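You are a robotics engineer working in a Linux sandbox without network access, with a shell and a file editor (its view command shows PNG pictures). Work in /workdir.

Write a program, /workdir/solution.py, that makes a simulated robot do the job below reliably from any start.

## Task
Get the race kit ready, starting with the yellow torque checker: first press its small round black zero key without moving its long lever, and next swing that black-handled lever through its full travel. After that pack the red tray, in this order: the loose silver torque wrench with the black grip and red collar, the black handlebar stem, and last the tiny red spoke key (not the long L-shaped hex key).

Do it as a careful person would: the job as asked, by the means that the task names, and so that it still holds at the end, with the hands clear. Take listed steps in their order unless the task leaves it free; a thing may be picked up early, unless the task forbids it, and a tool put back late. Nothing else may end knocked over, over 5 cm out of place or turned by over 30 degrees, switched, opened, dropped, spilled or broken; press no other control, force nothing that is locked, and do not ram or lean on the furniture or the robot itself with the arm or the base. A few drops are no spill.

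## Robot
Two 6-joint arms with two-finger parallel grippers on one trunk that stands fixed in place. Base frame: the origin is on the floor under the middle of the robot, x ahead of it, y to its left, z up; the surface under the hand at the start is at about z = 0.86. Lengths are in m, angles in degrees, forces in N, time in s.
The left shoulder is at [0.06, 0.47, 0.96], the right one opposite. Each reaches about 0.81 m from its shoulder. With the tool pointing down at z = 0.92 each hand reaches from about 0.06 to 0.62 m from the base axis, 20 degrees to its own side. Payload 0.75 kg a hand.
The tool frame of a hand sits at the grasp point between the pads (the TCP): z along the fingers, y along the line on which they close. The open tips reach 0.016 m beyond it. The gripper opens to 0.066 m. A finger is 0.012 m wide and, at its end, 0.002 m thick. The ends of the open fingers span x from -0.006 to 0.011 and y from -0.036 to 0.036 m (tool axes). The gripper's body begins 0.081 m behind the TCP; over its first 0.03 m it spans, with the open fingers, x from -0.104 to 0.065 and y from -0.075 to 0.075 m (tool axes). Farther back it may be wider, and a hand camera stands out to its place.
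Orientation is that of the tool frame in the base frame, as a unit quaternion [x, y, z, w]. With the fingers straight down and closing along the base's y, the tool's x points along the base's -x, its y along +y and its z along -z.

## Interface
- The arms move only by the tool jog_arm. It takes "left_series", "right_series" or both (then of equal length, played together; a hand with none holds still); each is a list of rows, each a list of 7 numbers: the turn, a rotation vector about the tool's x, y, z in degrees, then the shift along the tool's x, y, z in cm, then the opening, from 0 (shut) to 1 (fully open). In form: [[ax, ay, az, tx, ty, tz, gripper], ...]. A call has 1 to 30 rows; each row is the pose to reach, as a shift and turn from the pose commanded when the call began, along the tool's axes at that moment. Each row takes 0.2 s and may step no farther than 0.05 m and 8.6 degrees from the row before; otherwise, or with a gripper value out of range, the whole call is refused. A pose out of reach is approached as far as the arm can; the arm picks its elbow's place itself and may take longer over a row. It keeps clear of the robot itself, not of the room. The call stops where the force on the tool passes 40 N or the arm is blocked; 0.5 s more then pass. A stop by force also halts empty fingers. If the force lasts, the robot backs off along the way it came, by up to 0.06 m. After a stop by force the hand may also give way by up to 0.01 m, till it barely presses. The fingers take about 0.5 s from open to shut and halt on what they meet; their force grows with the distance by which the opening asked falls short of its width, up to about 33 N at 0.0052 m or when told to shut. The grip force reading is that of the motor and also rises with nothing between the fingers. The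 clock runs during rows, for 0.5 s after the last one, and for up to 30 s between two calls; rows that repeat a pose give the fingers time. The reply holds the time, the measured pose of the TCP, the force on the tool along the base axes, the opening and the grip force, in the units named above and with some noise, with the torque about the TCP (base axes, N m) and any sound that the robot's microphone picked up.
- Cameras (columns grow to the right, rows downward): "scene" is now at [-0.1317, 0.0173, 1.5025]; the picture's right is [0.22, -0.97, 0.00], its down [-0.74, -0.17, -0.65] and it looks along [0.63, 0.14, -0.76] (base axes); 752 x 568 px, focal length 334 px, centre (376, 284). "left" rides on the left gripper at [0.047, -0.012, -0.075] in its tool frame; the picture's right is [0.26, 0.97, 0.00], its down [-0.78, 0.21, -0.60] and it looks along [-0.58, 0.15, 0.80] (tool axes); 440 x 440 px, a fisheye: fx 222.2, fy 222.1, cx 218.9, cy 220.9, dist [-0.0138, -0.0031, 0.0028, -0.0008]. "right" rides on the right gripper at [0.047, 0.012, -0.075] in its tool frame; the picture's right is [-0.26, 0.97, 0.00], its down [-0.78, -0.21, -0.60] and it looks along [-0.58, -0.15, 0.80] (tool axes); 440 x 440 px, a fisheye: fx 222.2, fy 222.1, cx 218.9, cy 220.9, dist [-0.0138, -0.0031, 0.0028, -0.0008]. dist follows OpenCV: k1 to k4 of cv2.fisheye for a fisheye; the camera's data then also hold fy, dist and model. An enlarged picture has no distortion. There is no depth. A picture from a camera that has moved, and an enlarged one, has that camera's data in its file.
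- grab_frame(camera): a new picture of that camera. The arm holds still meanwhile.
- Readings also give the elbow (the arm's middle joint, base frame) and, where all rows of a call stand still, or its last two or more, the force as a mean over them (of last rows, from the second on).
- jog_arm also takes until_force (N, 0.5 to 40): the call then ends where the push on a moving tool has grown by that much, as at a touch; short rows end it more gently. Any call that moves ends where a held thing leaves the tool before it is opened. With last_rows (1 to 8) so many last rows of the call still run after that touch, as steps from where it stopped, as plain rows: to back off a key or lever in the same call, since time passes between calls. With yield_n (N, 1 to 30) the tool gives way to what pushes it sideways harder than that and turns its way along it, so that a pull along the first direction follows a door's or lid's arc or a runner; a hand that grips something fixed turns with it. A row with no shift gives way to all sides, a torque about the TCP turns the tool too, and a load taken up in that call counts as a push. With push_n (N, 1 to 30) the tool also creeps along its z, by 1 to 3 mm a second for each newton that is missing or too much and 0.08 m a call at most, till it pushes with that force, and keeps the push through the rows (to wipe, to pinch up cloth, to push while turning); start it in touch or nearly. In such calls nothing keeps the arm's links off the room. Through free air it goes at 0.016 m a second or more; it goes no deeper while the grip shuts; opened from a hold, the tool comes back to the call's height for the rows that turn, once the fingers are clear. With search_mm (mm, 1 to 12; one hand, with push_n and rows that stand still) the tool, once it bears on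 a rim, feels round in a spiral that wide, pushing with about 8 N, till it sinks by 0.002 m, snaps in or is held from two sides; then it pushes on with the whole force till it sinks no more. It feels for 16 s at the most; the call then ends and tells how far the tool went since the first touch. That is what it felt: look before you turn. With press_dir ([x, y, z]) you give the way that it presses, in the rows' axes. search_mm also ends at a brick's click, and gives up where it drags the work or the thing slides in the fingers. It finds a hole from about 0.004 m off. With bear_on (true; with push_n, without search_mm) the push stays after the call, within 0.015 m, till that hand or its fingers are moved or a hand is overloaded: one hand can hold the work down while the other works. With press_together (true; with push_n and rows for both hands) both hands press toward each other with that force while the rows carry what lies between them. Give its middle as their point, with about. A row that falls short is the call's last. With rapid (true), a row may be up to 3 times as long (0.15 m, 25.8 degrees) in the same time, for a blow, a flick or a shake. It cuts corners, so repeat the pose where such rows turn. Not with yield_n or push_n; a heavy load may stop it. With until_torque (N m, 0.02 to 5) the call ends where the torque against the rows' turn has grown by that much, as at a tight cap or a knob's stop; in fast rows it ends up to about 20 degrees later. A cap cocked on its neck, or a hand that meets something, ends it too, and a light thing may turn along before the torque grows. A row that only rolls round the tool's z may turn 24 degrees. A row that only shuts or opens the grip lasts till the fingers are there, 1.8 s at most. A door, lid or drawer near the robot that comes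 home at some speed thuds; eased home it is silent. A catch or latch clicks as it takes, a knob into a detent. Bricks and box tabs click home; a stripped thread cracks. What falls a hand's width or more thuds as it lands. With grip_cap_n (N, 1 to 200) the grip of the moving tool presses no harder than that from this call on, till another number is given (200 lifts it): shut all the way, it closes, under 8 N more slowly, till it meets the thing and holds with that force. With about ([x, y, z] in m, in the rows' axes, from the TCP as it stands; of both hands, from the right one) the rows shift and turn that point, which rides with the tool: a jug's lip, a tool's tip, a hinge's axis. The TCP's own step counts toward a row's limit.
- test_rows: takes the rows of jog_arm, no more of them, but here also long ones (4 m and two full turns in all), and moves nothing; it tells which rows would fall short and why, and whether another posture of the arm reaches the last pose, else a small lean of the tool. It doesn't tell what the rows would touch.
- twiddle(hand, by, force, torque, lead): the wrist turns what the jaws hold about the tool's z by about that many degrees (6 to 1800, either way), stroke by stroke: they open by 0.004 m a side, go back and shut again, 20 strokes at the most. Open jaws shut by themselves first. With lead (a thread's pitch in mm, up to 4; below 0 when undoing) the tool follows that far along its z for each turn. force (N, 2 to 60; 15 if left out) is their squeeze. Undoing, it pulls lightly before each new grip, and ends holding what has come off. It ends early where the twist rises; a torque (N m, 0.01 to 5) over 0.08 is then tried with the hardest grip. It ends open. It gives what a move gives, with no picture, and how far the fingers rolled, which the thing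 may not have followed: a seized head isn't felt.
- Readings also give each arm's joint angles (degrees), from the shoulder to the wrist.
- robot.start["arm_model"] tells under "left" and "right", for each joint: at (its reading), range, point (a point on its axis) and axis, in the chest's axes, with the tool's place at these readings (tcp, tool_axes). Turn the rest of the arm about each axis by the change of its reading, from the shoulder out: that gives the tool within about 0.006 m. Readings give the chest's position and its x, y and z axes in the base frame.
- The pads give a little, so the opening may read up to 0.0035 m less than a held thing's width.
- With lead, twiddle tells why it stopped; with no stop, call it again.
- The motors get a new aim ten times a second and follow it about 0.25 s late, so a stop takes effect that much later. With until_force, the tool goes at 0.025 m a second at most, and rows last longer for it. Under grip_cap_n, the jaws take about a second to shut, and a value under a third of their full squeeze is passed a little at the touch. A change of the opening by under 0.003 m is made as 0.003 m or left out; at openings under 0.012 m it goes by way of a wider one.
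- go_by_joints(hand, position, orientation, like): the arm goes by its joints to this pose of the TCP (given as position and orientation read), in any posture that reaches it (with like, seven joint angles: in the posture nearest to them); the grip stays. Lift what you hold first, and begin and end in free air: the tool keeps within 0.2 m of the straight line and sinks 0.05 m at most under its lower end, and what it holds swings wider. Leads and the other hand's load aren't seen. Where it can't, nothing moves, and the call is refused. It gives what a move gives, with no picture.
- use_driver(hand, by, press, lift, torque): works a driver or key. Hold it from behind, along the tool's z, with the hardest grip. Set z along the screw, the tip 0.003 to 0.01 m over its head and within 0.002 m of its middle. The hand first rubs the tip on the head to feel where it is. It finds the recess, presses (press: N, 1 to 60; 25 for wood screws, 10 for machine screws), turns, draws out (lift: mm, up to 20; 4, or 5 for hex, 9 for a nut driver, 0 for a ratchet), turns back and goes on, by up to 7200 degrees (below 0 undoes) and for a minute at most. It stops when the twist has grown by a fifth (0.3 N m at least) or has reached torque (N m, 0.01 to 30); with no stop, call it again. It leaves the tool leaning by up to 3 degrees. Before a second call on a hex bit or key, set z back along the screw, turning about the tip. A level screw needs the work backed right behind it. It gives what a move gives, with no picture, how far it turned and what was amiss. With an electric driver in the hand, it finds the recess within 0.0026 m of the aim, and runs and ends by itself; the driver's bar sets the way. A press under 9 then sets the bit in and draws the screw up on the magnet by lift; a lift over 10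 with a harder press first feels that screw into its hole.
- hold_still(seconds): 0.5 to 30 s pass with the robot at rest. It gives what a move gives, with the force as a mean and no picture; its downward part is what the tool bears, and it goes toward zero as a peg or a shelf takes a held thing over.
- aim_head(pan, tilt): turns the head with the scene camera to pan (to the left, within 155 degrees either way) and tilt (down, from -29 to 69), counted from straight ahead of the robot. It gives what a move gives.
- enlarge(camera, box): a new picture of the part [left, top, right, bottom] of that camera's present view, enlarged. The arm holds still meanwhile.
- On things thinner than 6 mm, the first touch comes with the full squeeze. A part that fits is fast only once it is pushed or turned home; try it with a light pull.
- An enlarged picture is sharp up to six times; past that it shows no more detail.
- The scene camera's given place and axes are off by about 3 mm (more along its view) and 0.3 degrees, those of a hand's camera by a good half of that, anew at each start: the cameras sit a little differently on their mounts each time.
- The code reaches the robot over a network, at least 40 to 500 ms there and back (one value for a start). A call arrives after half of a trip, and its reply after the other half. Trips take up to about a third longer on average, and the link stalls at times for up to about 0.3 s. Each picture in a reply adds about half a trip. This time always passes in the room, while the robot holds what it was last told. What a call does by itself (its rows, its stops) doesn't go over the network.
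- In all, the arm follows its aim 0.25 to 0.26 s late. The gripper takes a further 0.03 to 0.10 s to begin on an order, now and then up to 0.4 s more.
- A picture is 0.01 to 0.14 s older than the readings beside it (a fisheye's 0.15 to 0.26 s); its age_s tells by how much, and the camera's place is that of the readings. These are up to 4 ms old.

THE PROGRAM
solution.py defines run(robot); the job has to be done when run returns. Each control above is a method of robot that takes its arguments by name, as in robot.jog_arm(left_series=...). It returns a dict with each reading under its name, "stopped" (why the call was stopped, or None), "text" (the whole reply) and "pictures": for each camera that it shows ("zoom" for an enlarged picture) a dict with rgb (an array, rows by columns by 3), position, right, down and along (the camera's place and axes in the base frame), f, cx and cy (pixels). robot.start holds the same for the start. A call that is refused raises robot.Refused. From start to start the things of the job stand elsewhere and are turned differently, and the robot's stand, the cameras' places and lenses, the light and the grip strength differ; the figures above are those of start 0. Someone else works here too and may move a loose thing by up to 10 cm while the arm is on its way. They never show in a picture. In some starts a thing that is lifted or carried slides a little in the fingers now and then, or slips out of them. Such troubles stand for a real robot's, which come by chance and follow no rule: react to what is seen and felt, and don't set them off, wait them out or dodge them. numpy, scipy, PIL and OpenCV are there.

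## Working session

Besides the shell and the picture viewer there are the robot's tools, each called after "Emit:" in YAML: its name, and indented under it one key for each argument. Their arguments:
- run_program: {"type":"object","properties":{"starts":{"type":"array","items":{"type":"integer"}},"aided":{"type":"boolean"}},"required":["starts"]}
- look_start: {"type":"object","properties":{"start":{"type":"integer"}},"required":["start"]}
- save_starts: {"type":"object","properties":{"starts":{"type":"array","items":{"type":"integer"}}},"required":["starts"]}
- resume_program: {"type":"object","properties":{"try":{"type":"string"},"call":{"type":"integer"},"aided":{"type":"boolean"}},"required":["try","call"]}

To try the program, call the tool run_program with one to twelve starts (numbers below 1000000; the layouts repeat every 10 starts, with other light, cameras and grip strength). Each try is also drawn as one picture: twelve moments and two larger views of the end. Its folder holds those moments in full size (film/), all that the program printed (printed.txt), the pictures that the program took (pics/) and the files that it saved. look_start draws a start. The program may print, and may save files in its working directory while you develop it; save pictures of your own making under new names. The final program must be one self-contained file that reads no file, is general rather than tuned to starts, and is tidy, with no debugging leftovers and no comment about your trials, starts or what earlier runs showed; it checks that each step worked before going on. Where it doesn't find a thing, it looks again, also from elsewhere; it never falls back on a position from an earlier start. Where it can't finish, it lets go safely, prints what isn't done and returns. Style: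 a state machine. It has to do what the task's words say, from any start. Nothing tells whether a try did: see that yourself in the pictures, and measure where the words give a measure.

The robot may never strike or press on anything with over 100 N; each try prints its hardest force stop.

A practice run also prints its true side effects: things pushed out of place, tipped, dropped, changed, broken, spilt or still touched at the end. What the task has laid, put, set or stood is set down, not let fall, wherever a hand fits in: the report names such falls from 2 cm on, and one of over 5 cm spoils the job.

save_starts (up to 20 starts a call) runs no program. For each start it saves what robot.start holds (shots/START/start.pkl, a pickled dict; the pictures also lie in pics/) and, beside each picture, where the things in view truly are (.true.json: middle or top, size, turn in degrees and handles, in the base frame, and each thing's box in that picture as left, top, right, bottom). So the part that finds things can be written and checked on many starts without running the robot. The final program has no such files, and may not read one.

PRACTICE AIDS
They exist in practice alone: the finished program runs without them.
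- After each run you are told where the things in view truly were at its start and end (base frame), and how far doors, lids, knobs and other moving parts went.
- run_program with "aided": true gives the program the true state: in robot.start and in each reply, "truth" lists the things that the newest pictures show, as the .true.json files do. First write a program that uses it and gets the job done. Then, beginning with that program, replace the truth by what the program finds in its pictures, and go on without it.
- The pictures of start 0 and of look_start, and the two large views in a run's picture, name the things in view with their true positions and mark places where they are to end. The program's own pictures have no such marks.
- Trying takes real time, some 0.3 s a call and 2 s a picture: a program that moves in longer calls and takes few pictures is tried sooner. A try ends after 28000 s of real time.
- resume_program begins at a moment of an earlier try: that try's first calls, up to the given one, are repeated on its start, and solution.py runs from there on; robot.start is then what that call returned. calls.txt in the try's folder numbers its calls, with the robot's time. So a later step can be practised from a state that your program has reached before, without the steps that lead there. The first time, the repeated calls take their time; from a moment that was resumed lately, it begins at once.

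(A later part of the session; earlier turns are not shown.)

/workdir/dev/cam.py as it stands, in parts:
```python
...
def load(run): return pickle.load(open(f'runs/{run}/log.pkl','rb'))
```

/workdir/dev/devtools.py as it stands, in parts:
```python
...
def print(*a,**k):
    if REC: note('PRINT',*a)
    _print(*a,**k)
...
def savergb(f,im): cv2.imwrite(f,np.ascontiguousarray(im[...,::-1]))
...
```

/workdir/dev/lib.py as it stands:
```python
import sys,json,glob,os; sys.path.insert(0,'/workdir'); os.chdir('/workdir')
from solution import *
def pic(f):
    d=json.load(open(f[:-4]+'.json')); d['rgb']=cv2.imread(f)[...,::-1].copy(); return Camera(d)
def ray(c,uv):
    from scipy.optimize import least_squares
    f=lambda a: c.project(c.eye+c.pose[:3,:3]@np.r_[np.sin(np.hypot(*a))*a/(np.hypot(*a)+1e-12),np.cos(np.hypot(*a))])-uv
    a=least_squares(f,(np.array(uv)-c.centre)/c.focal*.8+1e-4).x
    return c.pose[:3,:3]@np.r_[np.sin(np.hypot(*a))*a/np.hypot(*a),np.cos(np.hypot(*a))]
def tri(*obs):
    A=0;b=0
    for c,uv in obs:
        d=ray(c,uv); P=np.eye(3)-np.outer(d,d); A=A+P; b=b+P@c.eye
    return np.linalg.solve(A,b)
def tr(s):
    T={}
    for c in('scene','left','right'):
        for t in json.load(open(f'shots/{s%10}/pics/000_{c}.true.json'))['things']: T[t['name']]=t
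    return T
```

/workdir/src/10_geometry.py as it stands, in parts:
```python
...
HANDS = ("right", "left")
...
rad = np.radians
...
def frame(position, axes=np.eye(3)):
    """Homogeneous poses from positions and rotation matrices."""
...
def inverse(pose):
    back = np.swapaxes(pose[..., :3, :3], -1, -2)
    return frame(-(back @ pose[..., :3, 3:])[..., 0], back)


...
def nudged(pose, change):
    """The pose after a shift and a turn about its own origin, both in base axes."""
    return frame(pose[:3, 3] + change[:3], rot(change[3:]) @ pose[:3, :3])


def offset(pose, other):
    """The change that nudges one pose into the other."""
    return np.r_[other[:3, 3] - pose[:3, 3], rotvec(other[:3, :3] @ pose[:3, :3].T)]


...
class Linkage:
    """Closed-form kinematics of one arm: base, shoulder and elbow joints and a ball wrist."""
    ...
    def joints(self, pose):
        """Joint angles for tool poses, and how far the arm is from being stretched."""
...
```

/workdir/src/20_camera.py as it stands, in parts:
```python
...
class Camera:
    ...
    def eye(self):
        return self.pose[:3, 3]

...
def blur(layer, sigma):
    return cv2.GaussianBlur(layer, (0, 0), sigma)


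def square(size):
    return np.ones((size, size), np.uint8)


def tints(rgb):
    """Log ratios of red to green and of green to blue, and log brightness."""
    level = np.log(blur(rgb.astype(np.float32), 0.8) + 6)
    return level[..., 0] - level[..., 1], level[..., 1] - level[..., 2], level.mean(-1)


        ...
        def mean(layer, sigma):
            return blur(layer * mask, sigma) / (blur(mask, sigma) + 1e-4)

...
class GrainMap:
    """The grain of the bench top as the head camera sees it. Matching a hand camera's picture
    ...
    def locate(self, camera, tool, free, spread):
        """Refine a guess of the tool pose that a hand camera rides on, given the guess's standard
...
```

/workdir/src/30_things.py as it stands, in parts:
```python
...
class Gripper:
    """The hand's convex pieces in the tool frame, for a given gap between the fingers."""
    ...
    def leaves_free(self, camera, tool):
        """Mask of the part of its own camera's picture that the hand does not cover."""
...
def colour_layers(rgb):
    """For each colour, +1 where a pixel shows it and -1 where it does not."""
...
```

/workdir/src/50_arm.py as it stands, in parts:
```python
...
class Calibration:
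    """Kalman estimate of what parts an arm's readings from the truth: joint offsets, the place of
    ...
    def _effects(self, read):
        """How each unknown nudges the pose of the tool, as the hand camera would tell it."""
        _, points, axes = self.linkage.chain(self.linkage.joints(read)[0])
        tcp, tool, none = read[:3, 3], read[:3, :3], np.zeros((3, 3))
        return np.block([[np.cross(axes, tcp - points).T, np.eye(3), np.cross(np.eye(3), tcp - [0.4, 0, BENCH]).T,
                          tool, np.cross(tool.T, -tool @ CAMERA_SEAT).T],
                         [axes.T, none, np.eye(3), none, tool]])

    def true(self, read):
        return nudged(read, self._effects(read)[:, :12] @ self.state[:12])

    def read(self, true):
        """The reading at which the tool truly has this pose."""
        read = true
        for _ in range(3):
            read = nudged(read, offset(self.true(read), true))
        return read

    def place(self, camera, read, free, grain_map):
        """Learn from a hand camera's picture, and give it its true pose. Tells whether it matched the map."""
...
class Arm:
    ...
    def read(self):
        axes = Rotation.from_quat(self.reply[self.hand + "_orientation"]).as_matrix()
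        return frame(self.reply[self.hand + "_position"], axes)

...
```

View /tmp/a.png

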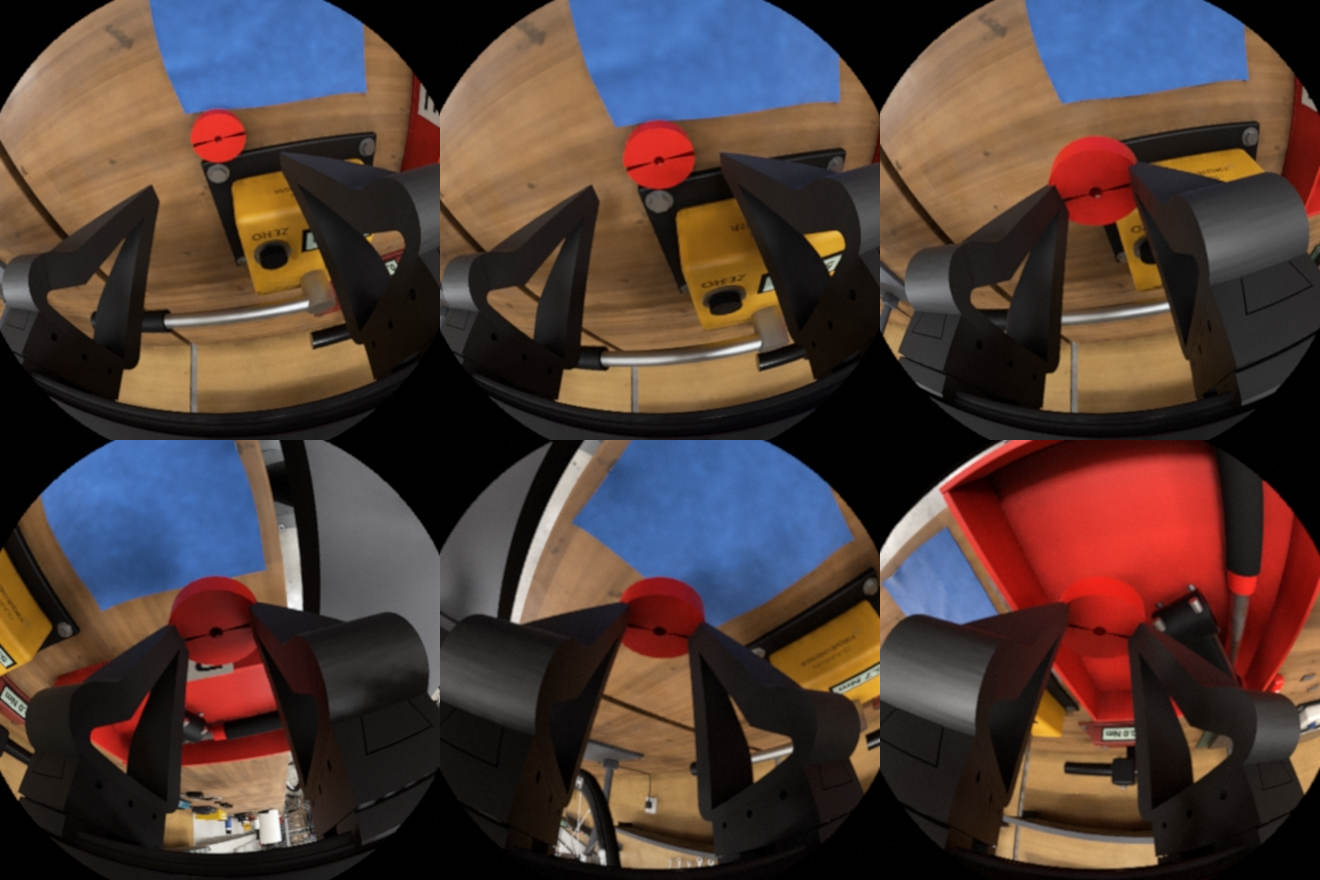

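View /tmp/b.png

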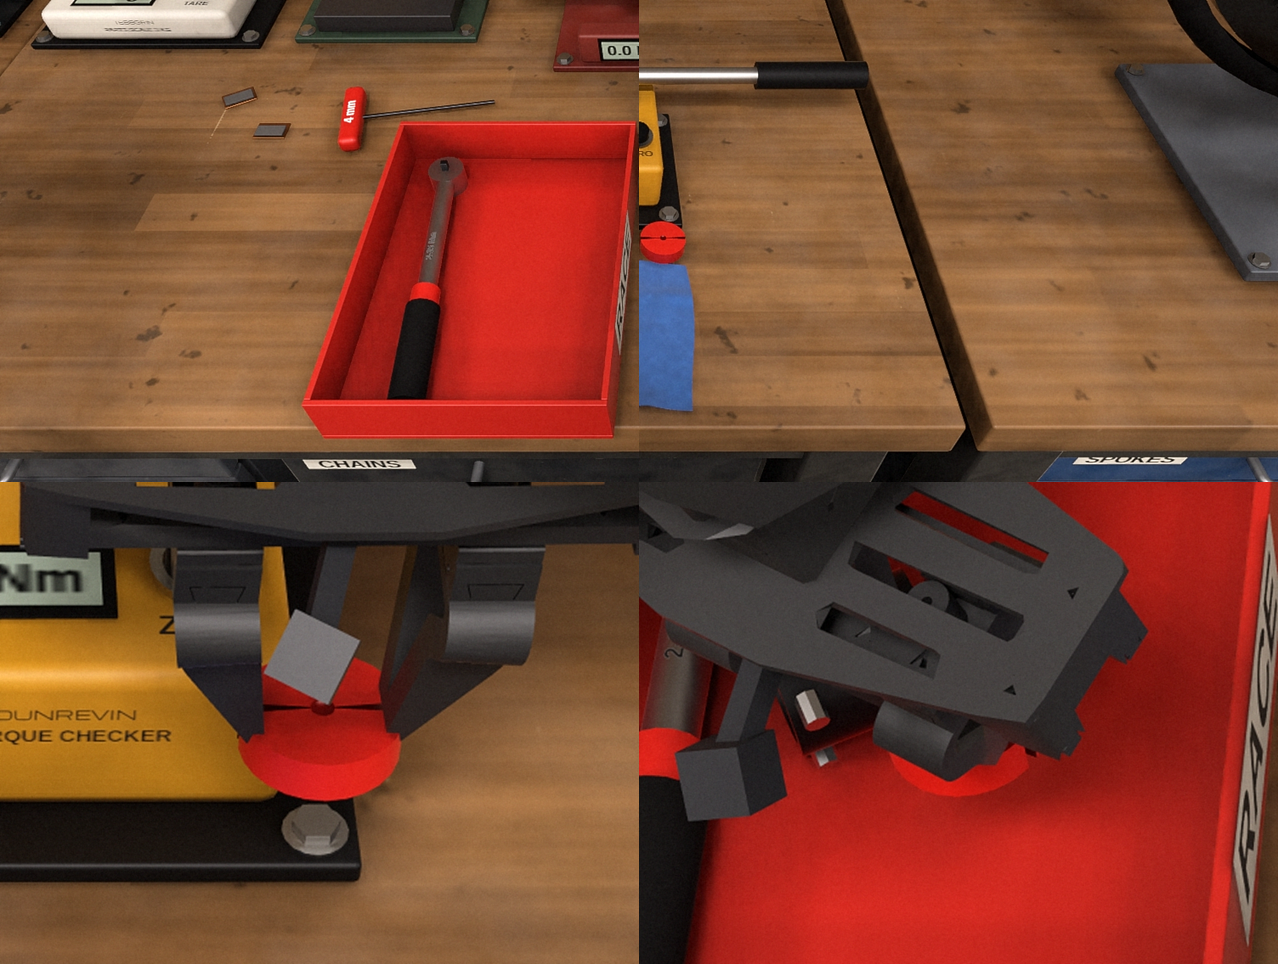

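```bash
cd /workdir; d=runs/008_start4/pics; python3 - <<'E'
import cv2,numpy as np
d='/workdir/runs/008_start4/pics/'
a=cv2.imread(d+'280_zoom.png'); b=cv2.imread(d+'194_zoom.png'); c=cv2.imread(d+'200_zoom.png'); e=cv2.imread(d+'193_left.png'); f=cv2.imread(d+'184_left.png')
r=lambda i,h: cv2.resize(i,(int(i.shape[1]*h/i.shape[0]),h),interpolation=cv2.INTER_CUBIC)
top=np.hstack([r(a[200:520,0:330],440),f,e]); bot=np.hstack([r(b,500),r(c,500)])
w=max(top.shape[1],bot.shape[1]); p=lambda i: np.pad(i,((0,0),(0,w-i.shape[1]),(0,0)))
cv2.imwrite('/tmp/a.png',np.vstack([p(top),p(bot)]))
E
python3 - <<'E'
import json
for t in json.load(open('/workdir/shots/4/pics/000_scene.true.json'))['things']: print(t)
E
```

```text
{'name': 'torque checker zero key', 'centre': [0.48, -0.078, 0.925], 'handles': [[0.48, -0.078, 0.93]], 'moves': 'slides', 'axis': [0.0, 0.0, -1.0], 'now': -0.0, 'shut_open': [0.0, 0.004], 'box': [357, 242, 367, 251]}
{'name': 'torque checker lever', 'centre': [0.535, -0.168, 0.945], 'handles': [[0.535, -0.24, 0.946]], 'moves': 'turns', 'axis': [0.0, 0.0, -1.0], 'pivot': [0.535, -0.04, 0.922], 'now': 0.0, 'shut_open': [0.0, 30.0], 'box': [336, 210, 448, 238]}
{'name': 'torque wrench', 'centre': [0.3, -0.241, 0.876], 'size': [0.258, 0.031, 0.031], 'yaw': 90.0, 'tilt': 0, 'foot_top_z': [0.86, 0.892], 'box': [390, 300, 511, 330]}
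{'name': 'race tray', 'top': [0.36, 0.2, 0.864], 'size': [0.27, 0.19], 'yaw': 0.0}
{'name': 'stem', 'centre': [0.535, 0.059, 0.88], 'size': [0.149, 0.044, 0.04], 'yaw': 0.0, 'tilt': 0, 'foot_top_z': [0.86, 0.9], 'box': [294, 225, 314, 279]}
{'name': 'spoke key', 'centre': [0.4, -0.1, 0.867], 'size': [0.038, 0.028, 0.012], 'yaw': 0.0, 'tilt': 2, 'foot_top_z': [0.86, 0.873], 'box': [368, 280, 386, 297]}
{'name': 'microfibre cloth', 'centre': [0.308, -0.043, 0.861], 'corners': [[0.235, 0.036, 0.861], [0.231, -0.111, 0.863], [0.378, -0.119, 0.861], [0.382, 0.028, 0.863]], 'top_z': 0.863, 'own_corners': [[0.235, 0.036, 0.861], [0.231, -0.111, 0.863], [0.378, -0.119, 0.861], [0.382, 0.028, 0.863]], 'lies_open': 1.0, 'box': [321, 296, 396, 362]}
{'name': 'brake pad', 'centre': [0.55, 0.46, 0.862], 'size': [0.032, 0.022, 0.004], 'yaw': -90.0, 'tilt': 0, 'foot_top_z': [0.86, 0.864], 'box': [129, 267, 145, 276]}
{'name': 'red race tray', 'centre': [0.36, 0.2, 0.885], 'size': [0.3, 0.22, 0.05], 'yaw': 0.0, 'tilt': 0, 'foot_top_z': [0.86, 0.91], 'box': [162, 251, 294, 395]}
{'name': 'hex key', 'centre': [0.571, 0.315, 0.869], 'size': [0.15, 0.084, 0.018], 'yaw': -80.0, 'tilt': 0, 'foot_top_z': [0.86, 0.878], 'box': [166, 249, 231, 277]}
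{'name': 'brake pad', 'centre': [0.6, 0.51, 0.862], 'size': [0.032, 0.022, 0.004], 'yaw': -60.0, 'tilt': 0, 'foot_top_z': [0.86, 0.864], 'box': [113, 254, 129, 265]}
```

View /tmp/a.png

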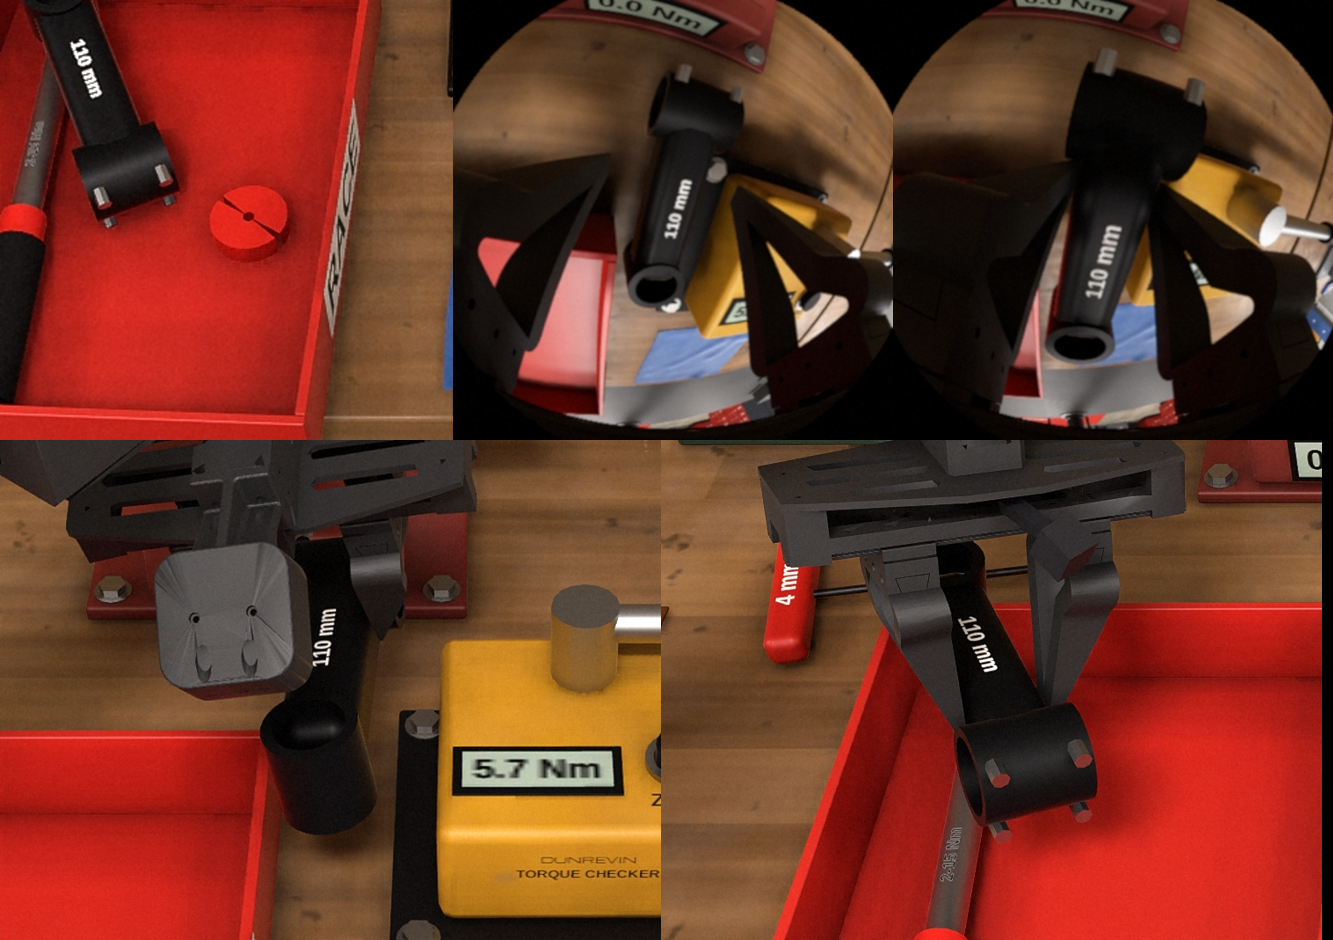

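```bash
cd /workdir; cat > /tmp/c1.py <<'E'
import sys; sys.path.insert(0,'/workdir/dev')
from lib import *
d='runs/008_start4/pics/'
def show(f,box,sc):
    c=pic(d+f); w,y,l=tints(c.rgb); L=colour_layers(c.rgb); x0,y0,x1,y1=box
    g=lambda a,lo,hi: cv2.applyColorMap(np.uint8(np.clip((a-lo)/(hi-lo),0,1)*255),cv2.COLORMAP_TURBO)[...,::-1]
    r=np.log(blur(c.rgb[...,0].astype(np.float32),.6)+6); bh=cv2.morphologyEx(r,cv2.MORPH_BLACKHAT,square(7))
    ims=[c.rgb,g(w,0,2),g(l,2.5,5.5),g(L[...,0],-1,1),g(L[...,2],-1,1),g(bh,0,.5)]
    return np.hstack([cv2.resize(i[y0:y1,x0:x1],None,fx=sc,fy=sc,interpolation=cv2.INTER_NEAREST) for i in ims])
a=show('171_zoom.png',(420,150,640,480),1); b=show('157_left.png',(110,0,330,440),1); c=show('280_zoom.png',(40,200,260,460),1)
savergb('/tmp/a.png',np.vstack([a,b,c]))
E
python3 /tmp/c1.py
```

```text
(no output)
```

View /tmp/a.png

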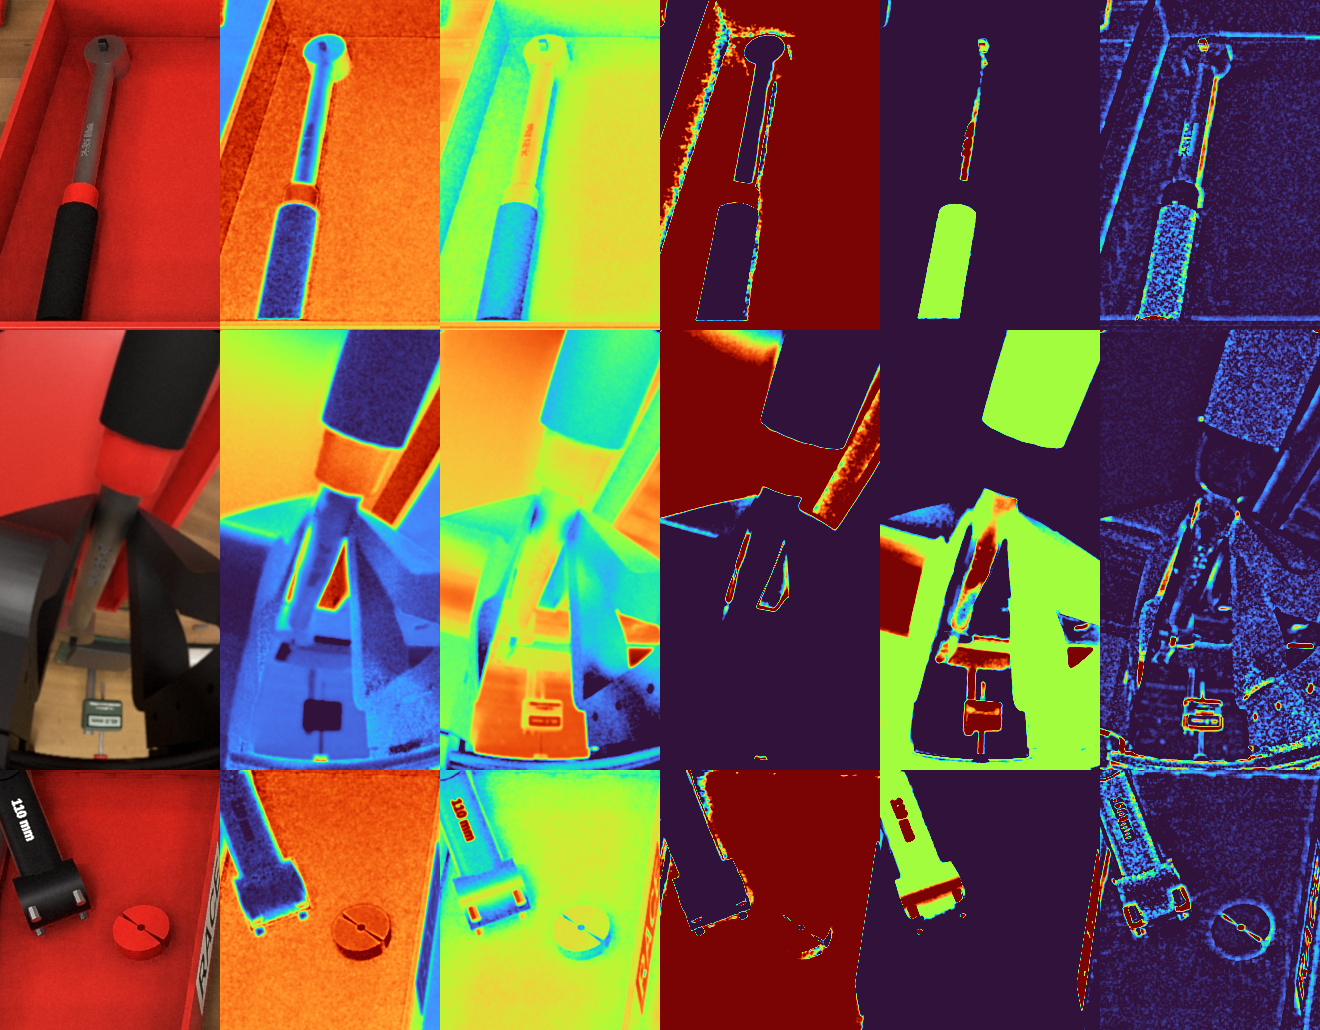

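```bash
cd /workdir
cat > dev/rp.py <<'E'
import sys; sys.path.insert(0,'/workdir/dev')
from lib import *
import pickle
def load(run):
    run=glob.glob(f'runs/{run}*')[0] if not run.startswith('runs') else run
    start,log=pickle.load(open(run+'/log.pkl','rb'))
    fs=[f for f in sorted(glob.glob(run+'/pics/*.png'),key=lambda f:int(os.path.basename(f).split('_')[0])) if not os.path.basename(f).startswith('000')]
    out=[None]; k=0; last=dict(start); truth={}
    for n,t,a,r,_ in log:
        last={**last,**r}; f=None
        for t in r.get('truth',[]): truth={**truth,t['name']:t}
        if n in('grab_frame','enlarge'): f=fs[k]; k+=1
        out.append(SimpleNamespace(name=n,args=a,reply=last,file=f,truth=truth))
    return start,out
def readpose(r,h): return frame(r[h+'_position'],Rotation.from_quat(r[h+'_orientation']).as_matrix())
def link(start,h): return Linkage(start['arm_model'][h],np.array(start['chest position']))
E
cat > /tmp/c2.py <<'E'
import sys; sys.path.insert(0,'/workdir/dev')
from rp import *
start,L=load('008')
cal={h:Calibration(link(start,h)) for h in HANDS}; gm=None
for i,c in enumerate(L):
    if not c or not c.file: continue
    if c.name=='enlarge' and i+2<len(L) and L[i+1].name==L[i+2].name=='enlarge': gm=GrainMap([pic(L[i+k].file) for k in range(3)])
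    h=c.args['camera']
    if h in HANDS:
        cam=pic(c.file); read=readpose(c.reply,h); free=Gripper(c.reply[h+'_finger_gap']).leaves_free(cam,read); C=cal[h]
        E=C._effects(read); guess=nudged(read,E@C.state); sp=np.sqrt(np.diag(E@C.covariance@E.T)+C.SCATTER**2)
        cam2=pic(c.file); cam2.pose=guess@inverse(read)@cam2.pose
        f=gm.locate(cam2,guess,free,np.r_[[.008]*3,[rad(1.5)]*3])
        ok=Calibration.place.__closure__[0].cell_contents(C,cam,read,free,gm)
        d=offset(guess,f[0]) if f else np.zeros(6); d2=offset(read,f[0]) if f else np.zeros(6)
        s=np.sqrt(np.diag(np.linalg.inv(f[1]+1e-3*np.eye(6)))) if f else np.zeros(6)
        print(i,h[0],ok,f is not None,(read[:3,3]*1e3).round(),'spare',int(C.linkage.joints(read)[1]*1e3),'surprise',d[:3]*1e3,np.degrees(d[3:]),'exp',sp[:3]*1e3,'meas sd',s[:3]*1e3,'total',d2[:3]*1e3)
E
python3 /tmp/c2.py
```

```text
10 r True True [ 268. -332. 1065.] spare 217 surprise [ 8.7 -1.8  3.4] [-1.4 -1.   3.3] exp [9.9 9.8 9.1] meas sd [0.6 0.7 0.5] total [ 8.7 -1.8  3.4]
13 r True True [ 292. -280. 1034.] spare 216 surprise [-1.2  1.1  1. ] [ 0.7  0.4 -0. ] exp [2.5 2.4 1.3] meas sd [0.4 0.7 0.5] total [ 6.7 -0.9  2.7]
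16 r True True [ 323.  -98. 1052.] spare 105 surprise [0.5 2.2 0.1] [-0.2  0.   0. ] exp [3.3 1.4 2.1] meas sd [0.6 0.7 0.4] total [8.1 2.6 3.4]
20 l True True [ 268.  329. 1063.] spare 217 surprise [ 8.1  7.4 -1.6] [ 1.3  0.3 -1.9] exp [9.9 9.9 9.1] meas sd [0.8 1.4 1.2] total [ 8.1  7.4 -1.6]
23 l True True [ 292.  273. 1036.] spare 213 surprise [ 0.3 11.8 -0.4] [1.  0.5 0.5] exp [2.6 2.6 1.8] meas sd [1.9 6.4 3.8] total [ 7.9 19.  -3.3]
26 l True True [ 316.   89. 1055.] spare 101 surprise [ 2.5 -6.5  5.6] [-0.   0.3 -0.1] exp [3.4 2.1 2.4] meas sd [2.1 1.6 1.6] total [11.9  3.2 -0.3]
31 r True True [ 479.  -82. 1005.] spare 76 surprise [2.1 0.5 0.6] [0.1 0.  0. ] exp [1.2 1.4 1.4] meas sd [0.5 1.1 0.5] total [8.4 1.8 2.9]
44 r True True [ 509. -311. 1002.] spare 190 surprise [ 1.9 -1.5  1. ] [ 0.2 -0.1 -0.3] exp [1.4 1.6 1.4] meas sd [0.5 0.8 0.4] total [ 6.9 -0.1  2.4]
81 r True True [ 300. -240.  957.] spare 218 surprise [-0.4 -0.4 -0.6] [0.1 0.1 0. ] exp [0.9 1.1 0.8] meas sd [0.3 0.6 0.6] total [ 6.9 -0.4  2.2]
84 r True True [ 298. -240.  912.] spare 240 surprise [ 0.3  0.6 -2. ] [-0.3 -0.1 -0.2] exp [0.9 1.  0.8] meas sd [0.3 0.9 0.8] total [7.2 0.6 0.7]
93 r True True [ 298. -238.  954.] spare 219 surprise [-0.1  0.8 -0.6] [-0.3  0.  -0.2] exp [0.8 0.9 0.8] meas sd [0.4 0.9 0.8] total [7.  0.8 1.8]
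98 r True True [274. -64. 950.] spare 110 surprise [-1.  -0.4  0. ] [-0.   0.1  0.1] exp [1.4 1.2 1. ] meas sd [1.4 2.1 2.6] total [ 6.7 -1.7  1.3]
113 l True True [270. -46. 958.] spare 47 surprise [-0.1 -8.3 -0.9] [-0.5  0.6 -0.3] exp [1.9 1.5 1.8] meas sd [1.1 0.8 1.3] total [ 9.4  1.3 -4.1]
116 l True True [274. -54. 923.] spare 53 surprise [ 3.5 -3.1 -0.2] [-0.3  0.8  0. ] exp [1.1 1.1 1.1] meas sd [0.9 0.8 1.2] total [ 9.5  1.4 -4.1]
125 l True True [270. -63. 942.] spare 32 surprise [ 1.6 -2.1 -1.5] [-0.3  0.5 -0.1] exp [1. 1. 1.] meas sd [1.7 2.3 2.7] total [10.1  0.9 -5.3]
129 l True True [364. 252. 960.] spare 205 surprise [ 7.6 -1.2  4.6] [-0.1  0.   1.2] exp [1.3 1.3 1. ] meas sd [1.3 1.  1.6] total [ 9.8  5.4 -1.1]
146 l False True [544.  79. 971.] spare 12 surprise [-1.7 -8.3  7.4] [-1.4  0.6 -1.2] exp [1.2 2.4 1.6] meas sd [1.6 1.6 2.8] total [ 5.   1.3 -6. ]
150 l True True [534.  78. 966.] spare 24 surprise [ 0.4 -6.3  8.3] [-1.2  2.  -0.7] exp [1.3 2.3 1.4] meas sd [0.6 1.1 0.8] total [ 7.5  2.9 -2.1]
153 l True True [546.  72. 930.] spare 22 surprise [1.9 0.5 1.9] [-0.7  0.6 -0.4] exp [1.  1.3 1.1] meas sd [1.  1.4 2.4] total [ 6.7  2.  -5.7]
161 l True True [532.  60. 951.] spare 15 surprise [0.6 1.5 1.1] [-0.8  0.9 -0.6] exp [0.9 1.1 1. ] meas sd [1.  1.4 2.1] total [ 6.6  2.7 -5.5]
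166 l False False [395. 220. 965.] spare 92 surprise [0. 0. 0.] [0. 0. 0.] exp [1.1 1.1 1. ] meas sd [0. 0. 0.] total [0. 0. 0.]
185 r True True [ 392. -100.  956.] spare 86 surprise [ 1.2  1.4 -0.1] [-0.2 -0.1 -0. ] exp [0.9 0.8 0.9] meas sd [0.3 0.4 0.3] total [9.4 1.  1.6]
188 r True True [ 396. -101.  914.] spare 100 surprise [ 0.9  0.9 -0.6] [-0.2 -0.3  0. ] exp [0.8 0.8 0.8] meas sd [0.2 0.4 0.4] total [9.3 0.7 1.2]
195 r True True [ 402. -101.  954.] spare 82 surprise [ 0.6  1.  -0.3] [-0.2 -0.   0. ] exp [0.8 0.8 0.8] meas sd [0.4 0.4 0.3] total [9.3 1.  1.4]
199 r True True [274.  17. 959.] spare 67 surprise [-0.3  2.   0.5] [-0.3  0.2 -0.3] exp [1.  0.8 0.9] meas sd [0.8 1.2 1.5] total [5.7 3.4 1.1]
213 l True True [290. -64. 956.] spare 55 surprise [ 3.4 -1.4 -1. ] [0.2 0.4 0.2] exp [0.9 0.9 0.9] meas sd [0.5 0.5 0.6] total [10.5  1.3 -3.3]
216 l True True [294. -79. 921.] spare 57 surprise [ 3.9 -0.9 -0.8] [0.1 0.3 0.4] exp [0.9 0.9 0.8] meas sd [0.4 0.4 0.5] total [11.   1.3 -3.4]
223 l True True [297. -91. 951.] spare 32 surprise [ 1.5 -0.3 -0.4] [-0.   0.3 -0.1] exp [0.8 0.8 0.8] meas sd [0.8 0.5 0.7] total [10.9  1.6 -3.1]
227 l False True [295. 152. 961.] spare 218 surprise [2.5 0.8 0.6] [-0.  -0.   0.4] exp [0.9 0.9 0.9] meas sd [10.8  6.1  7.8] total [11.2  4.6 -1.7]
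```

```bash
cd /workdir; ls runs; cat > /tmp/c3.py <<'E'
import sys; sys.path.insert(0,'/workdir/dev')
from rp import *
out={}
for run in sorted(glob.glob('runs/*')):
    try: start,L=load(run)
    except Exception as e: print(run,'skip',repr(e)[:60]); continue
    gm=None; cal={h:Calibration(link(start,h)) for h in HANDS}; tiles=[]
    for i,c in enumerate(L):
        if not c or not c.file: continue
        if c.name=='enlarge' and i+2<len(L) and L[i+1].name==L[i+2].name=='enlarge': gm=GrainMap([pic(L[i+k].file) for k in range(3)])
        h=c.args['camera']
        if h in HANDS and gm and c.name=='grab_frame':
            cam=pic(c.file); read=readpose(c.reply,h); free=Gripper(c.reply[h+'_finger_gap']).leaves_free(cam,read); C=cal[h]
            guess=nudged(read,C._effects(read)@C.state); cam.pose=guess@inverse(read)@cam.pose
            f=gm.locate(cam,guess,free,np.r_[[.01]*3,[rad(1.5 if C.views else 3)]*3])
            Calibration.place.__closure__[0].cell_contents(C,pic(c.file),read,free,gm)
            if f: out.setdefault((run,h),[link(start,h)]).append((read,f[0],f[1]))
    print(run,[len(out.get((run,h),[0]))-1 for h in HANDS])
pickle.dump(out,open('/tmp/looks.pkl','wb'))
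E
python3 /tmp/c3.py
```

```text
002_start4
003_start1
003_start4
003_start8
004_start4
005_start2
005_start4
006_start17
006_start23
006_start4
007_start2
007_start4
008_start4
runs/002_start4 [5, 3]
runs/003_start1 [15, 15]
runs/003_start4 [15, 15]
runs/003_start8 [14, 14]
runs/004_start4 [4, 0]
runs/005_start2 [5, 3]
runs/005_start4 [5, 3]
runs/006_start17 [0, 0]
runs/006_start23 [0, 0]
runs/006_start4 [0, 0]
runs/007_start2 [5, 3]
runs/007_start4 [5, 3]
runs/008_start4 [13, 15]
```

```bash
cd /workdir; cat > /tmp/c4.py <<'E'
import sys; sys.path.insert(0,'/workdir/dev')
from rp import *
D=pickle.load(open('/tmp/looks.pkl','rb'))
def test(infl,q,qm,sc=1,verbose=False):
    res=[]
    for key,(lk,*obs) in D.items():
        if '003' in key[0]: obs=obs[:11]
        C=Calibration(lk); prev=None
        for k,(read,true,info) in enumerate(obs):
            if prev is not None:
                d=np.abs(lk.joints(read)[0]-lk.joints(prev)[0]); m=min(np.linalg.norm(offset(prev,read)[:3]),.3)/.3
                C.covariance=C.covariance+np.diag(np.r_[np.minimum(d/1.0,1)*rad(q)**2,[m*qm**2]*3,[0]*9])
            prev=read
            E=C._effects(read); g=nudged(read,E@C.state); s=offset(g,true); R=np.linalg.inv(info+1e-3*np.eye(6))
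            sd=np.sqrt(np.diag(R))[:3]
            if k>=3 and sd.max()<.0018: res.append(np.r_[s[:3]*1e3,np.degrees(s[3:])])
            S=E@C.covariance@E.T+np.diag((C.SCATTER*sc)**2)+R*infl; K=C.covariance@E.T@np.linalg.inv(S)
            C.state=C.state+K@s; C.covariance=C.covariance-K@E@C.covariance
    res=np.array(res); return len(res),np.sqrt((res**2).mean(0)).round(2),np.abs(res).max(0).round(1)
np.set_printoptions(precision=2)
for infl in(1,4,10):
    for q,qm in((0,0),(.15,0),(.3,0),(0,.001),(0,.002),(.15,.0015),(.3,.002)):
        print(infl,q,qm,*test(infl,q,qm))
E
python3 /tmp/c4.py
```

```text
1 0 0 58 [1.56 1.54 1.06 0.2  0.29 0.2 ] [7.6 8.2 4.7 0.6 1.6 1.2]
1 0.15 0 58 [1.37 1.45 0.91 0.19 0.29 0.19] [5.8 8.1 3.  0.5 1.7 1.1]
1 0.3 0 58 [1.2  1.43 0.8  0.18 0.28 0.17] [3.7 7.8 2.4 0.5 1.5 0.8]
1 0 0.001 58 [1.41 1.45 0.99 0.19 0.25 0.17] [6.7 7.9 4.1 0.6 1.3 1. ]
1 0 0.002 58 [1.41 1.51 0.87 0.19 0.21 0.15] [5.9 7.4 3.1 0.7 1.1 0.7]
1 0.15 0.0015 58 [1.34 1.48 0.85 0.18 0.25 0.16] [5.3 7.6 2.5 0.6 1.4 0.8]
1 0.3 0.002 58 [1.27 1.51 0.78 0.17 0.24 0.15] [4.8 7.2 1.8 0.5 1.2 0.7]
4 0 0 58 [1.64 1.5  1.03 0.19 0.31 0.17] [7.3 7.9 4.4 0.5 1.6 0.9]
4 0.15 0 58 [1.48 1.44 0.92 0.18 0.32 0.17] [6.  7.8 2.8 0.5 1.7 0.9]
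4 0.3 0 58 [1.32 1.4  0.8  0.17 0.32 0.16] [4.2 7.5 2.1 0.5 1.6 0.8]
4 0 0.001 58 [1.47 1.45 0.98 0.18 0.28 0.16] [6.6 7.7 3.9 0.5 1.4 0.8]
4 0 0.002 58 [1.39 1.45 0.91 0.18 0.25 0.14] [5.9 7.1 3.2 0.5 1.2 0.7]
4 0.15 0.0015 58 [1.38 1.43 0.88 0.17 0.28 0.15] [5.5 7.4 2.7 0.5 1.4 0.7]
4 0.3 0.002 58 [1.3  1.44 0.81 0.17 0.28 0.15] [4.3 7.1 1.8 0.5 1.4 0.7]
10 0 0 58 [1.65 1.48 0.99 0.2  0.33 0.16] [6.8 7.5 3.8 0.4 1.5 0.7]
10 0.15 0 58 [1.53 1.42 0.92 0.19 0.34 0.15] [6.  7.4 2.9 0.5 1.6 0.7]
10 0.3 0 58 [1.41 1.38 0.83 0.18 0.35 0.15] [4.6 7.1 1.9 0.5 1.6 0.7]
10 0 0.001 58 [1.5  1.43 0.96 0.19 0.31 0.15] [6.4 7.3 3.6 0.4 1.3 0.7]
10 0 0.002 58 [1.41 1.42 0.92 0.18 0.28 0.14] [5.8 6.8 3.1 0.4 1.2 0.6]
10 0.15 0.0015 58 [1.42 1.4  0.89 0.18 0.31 0.14] [5.5 7.  2.8 0.5 1.4 0.6]
10 0.3 0.002 58 [1.35 1.39 0.84 0.17 0.31 0.15] [4.5 6.7 2.  0.5 1.5 0.6]
```

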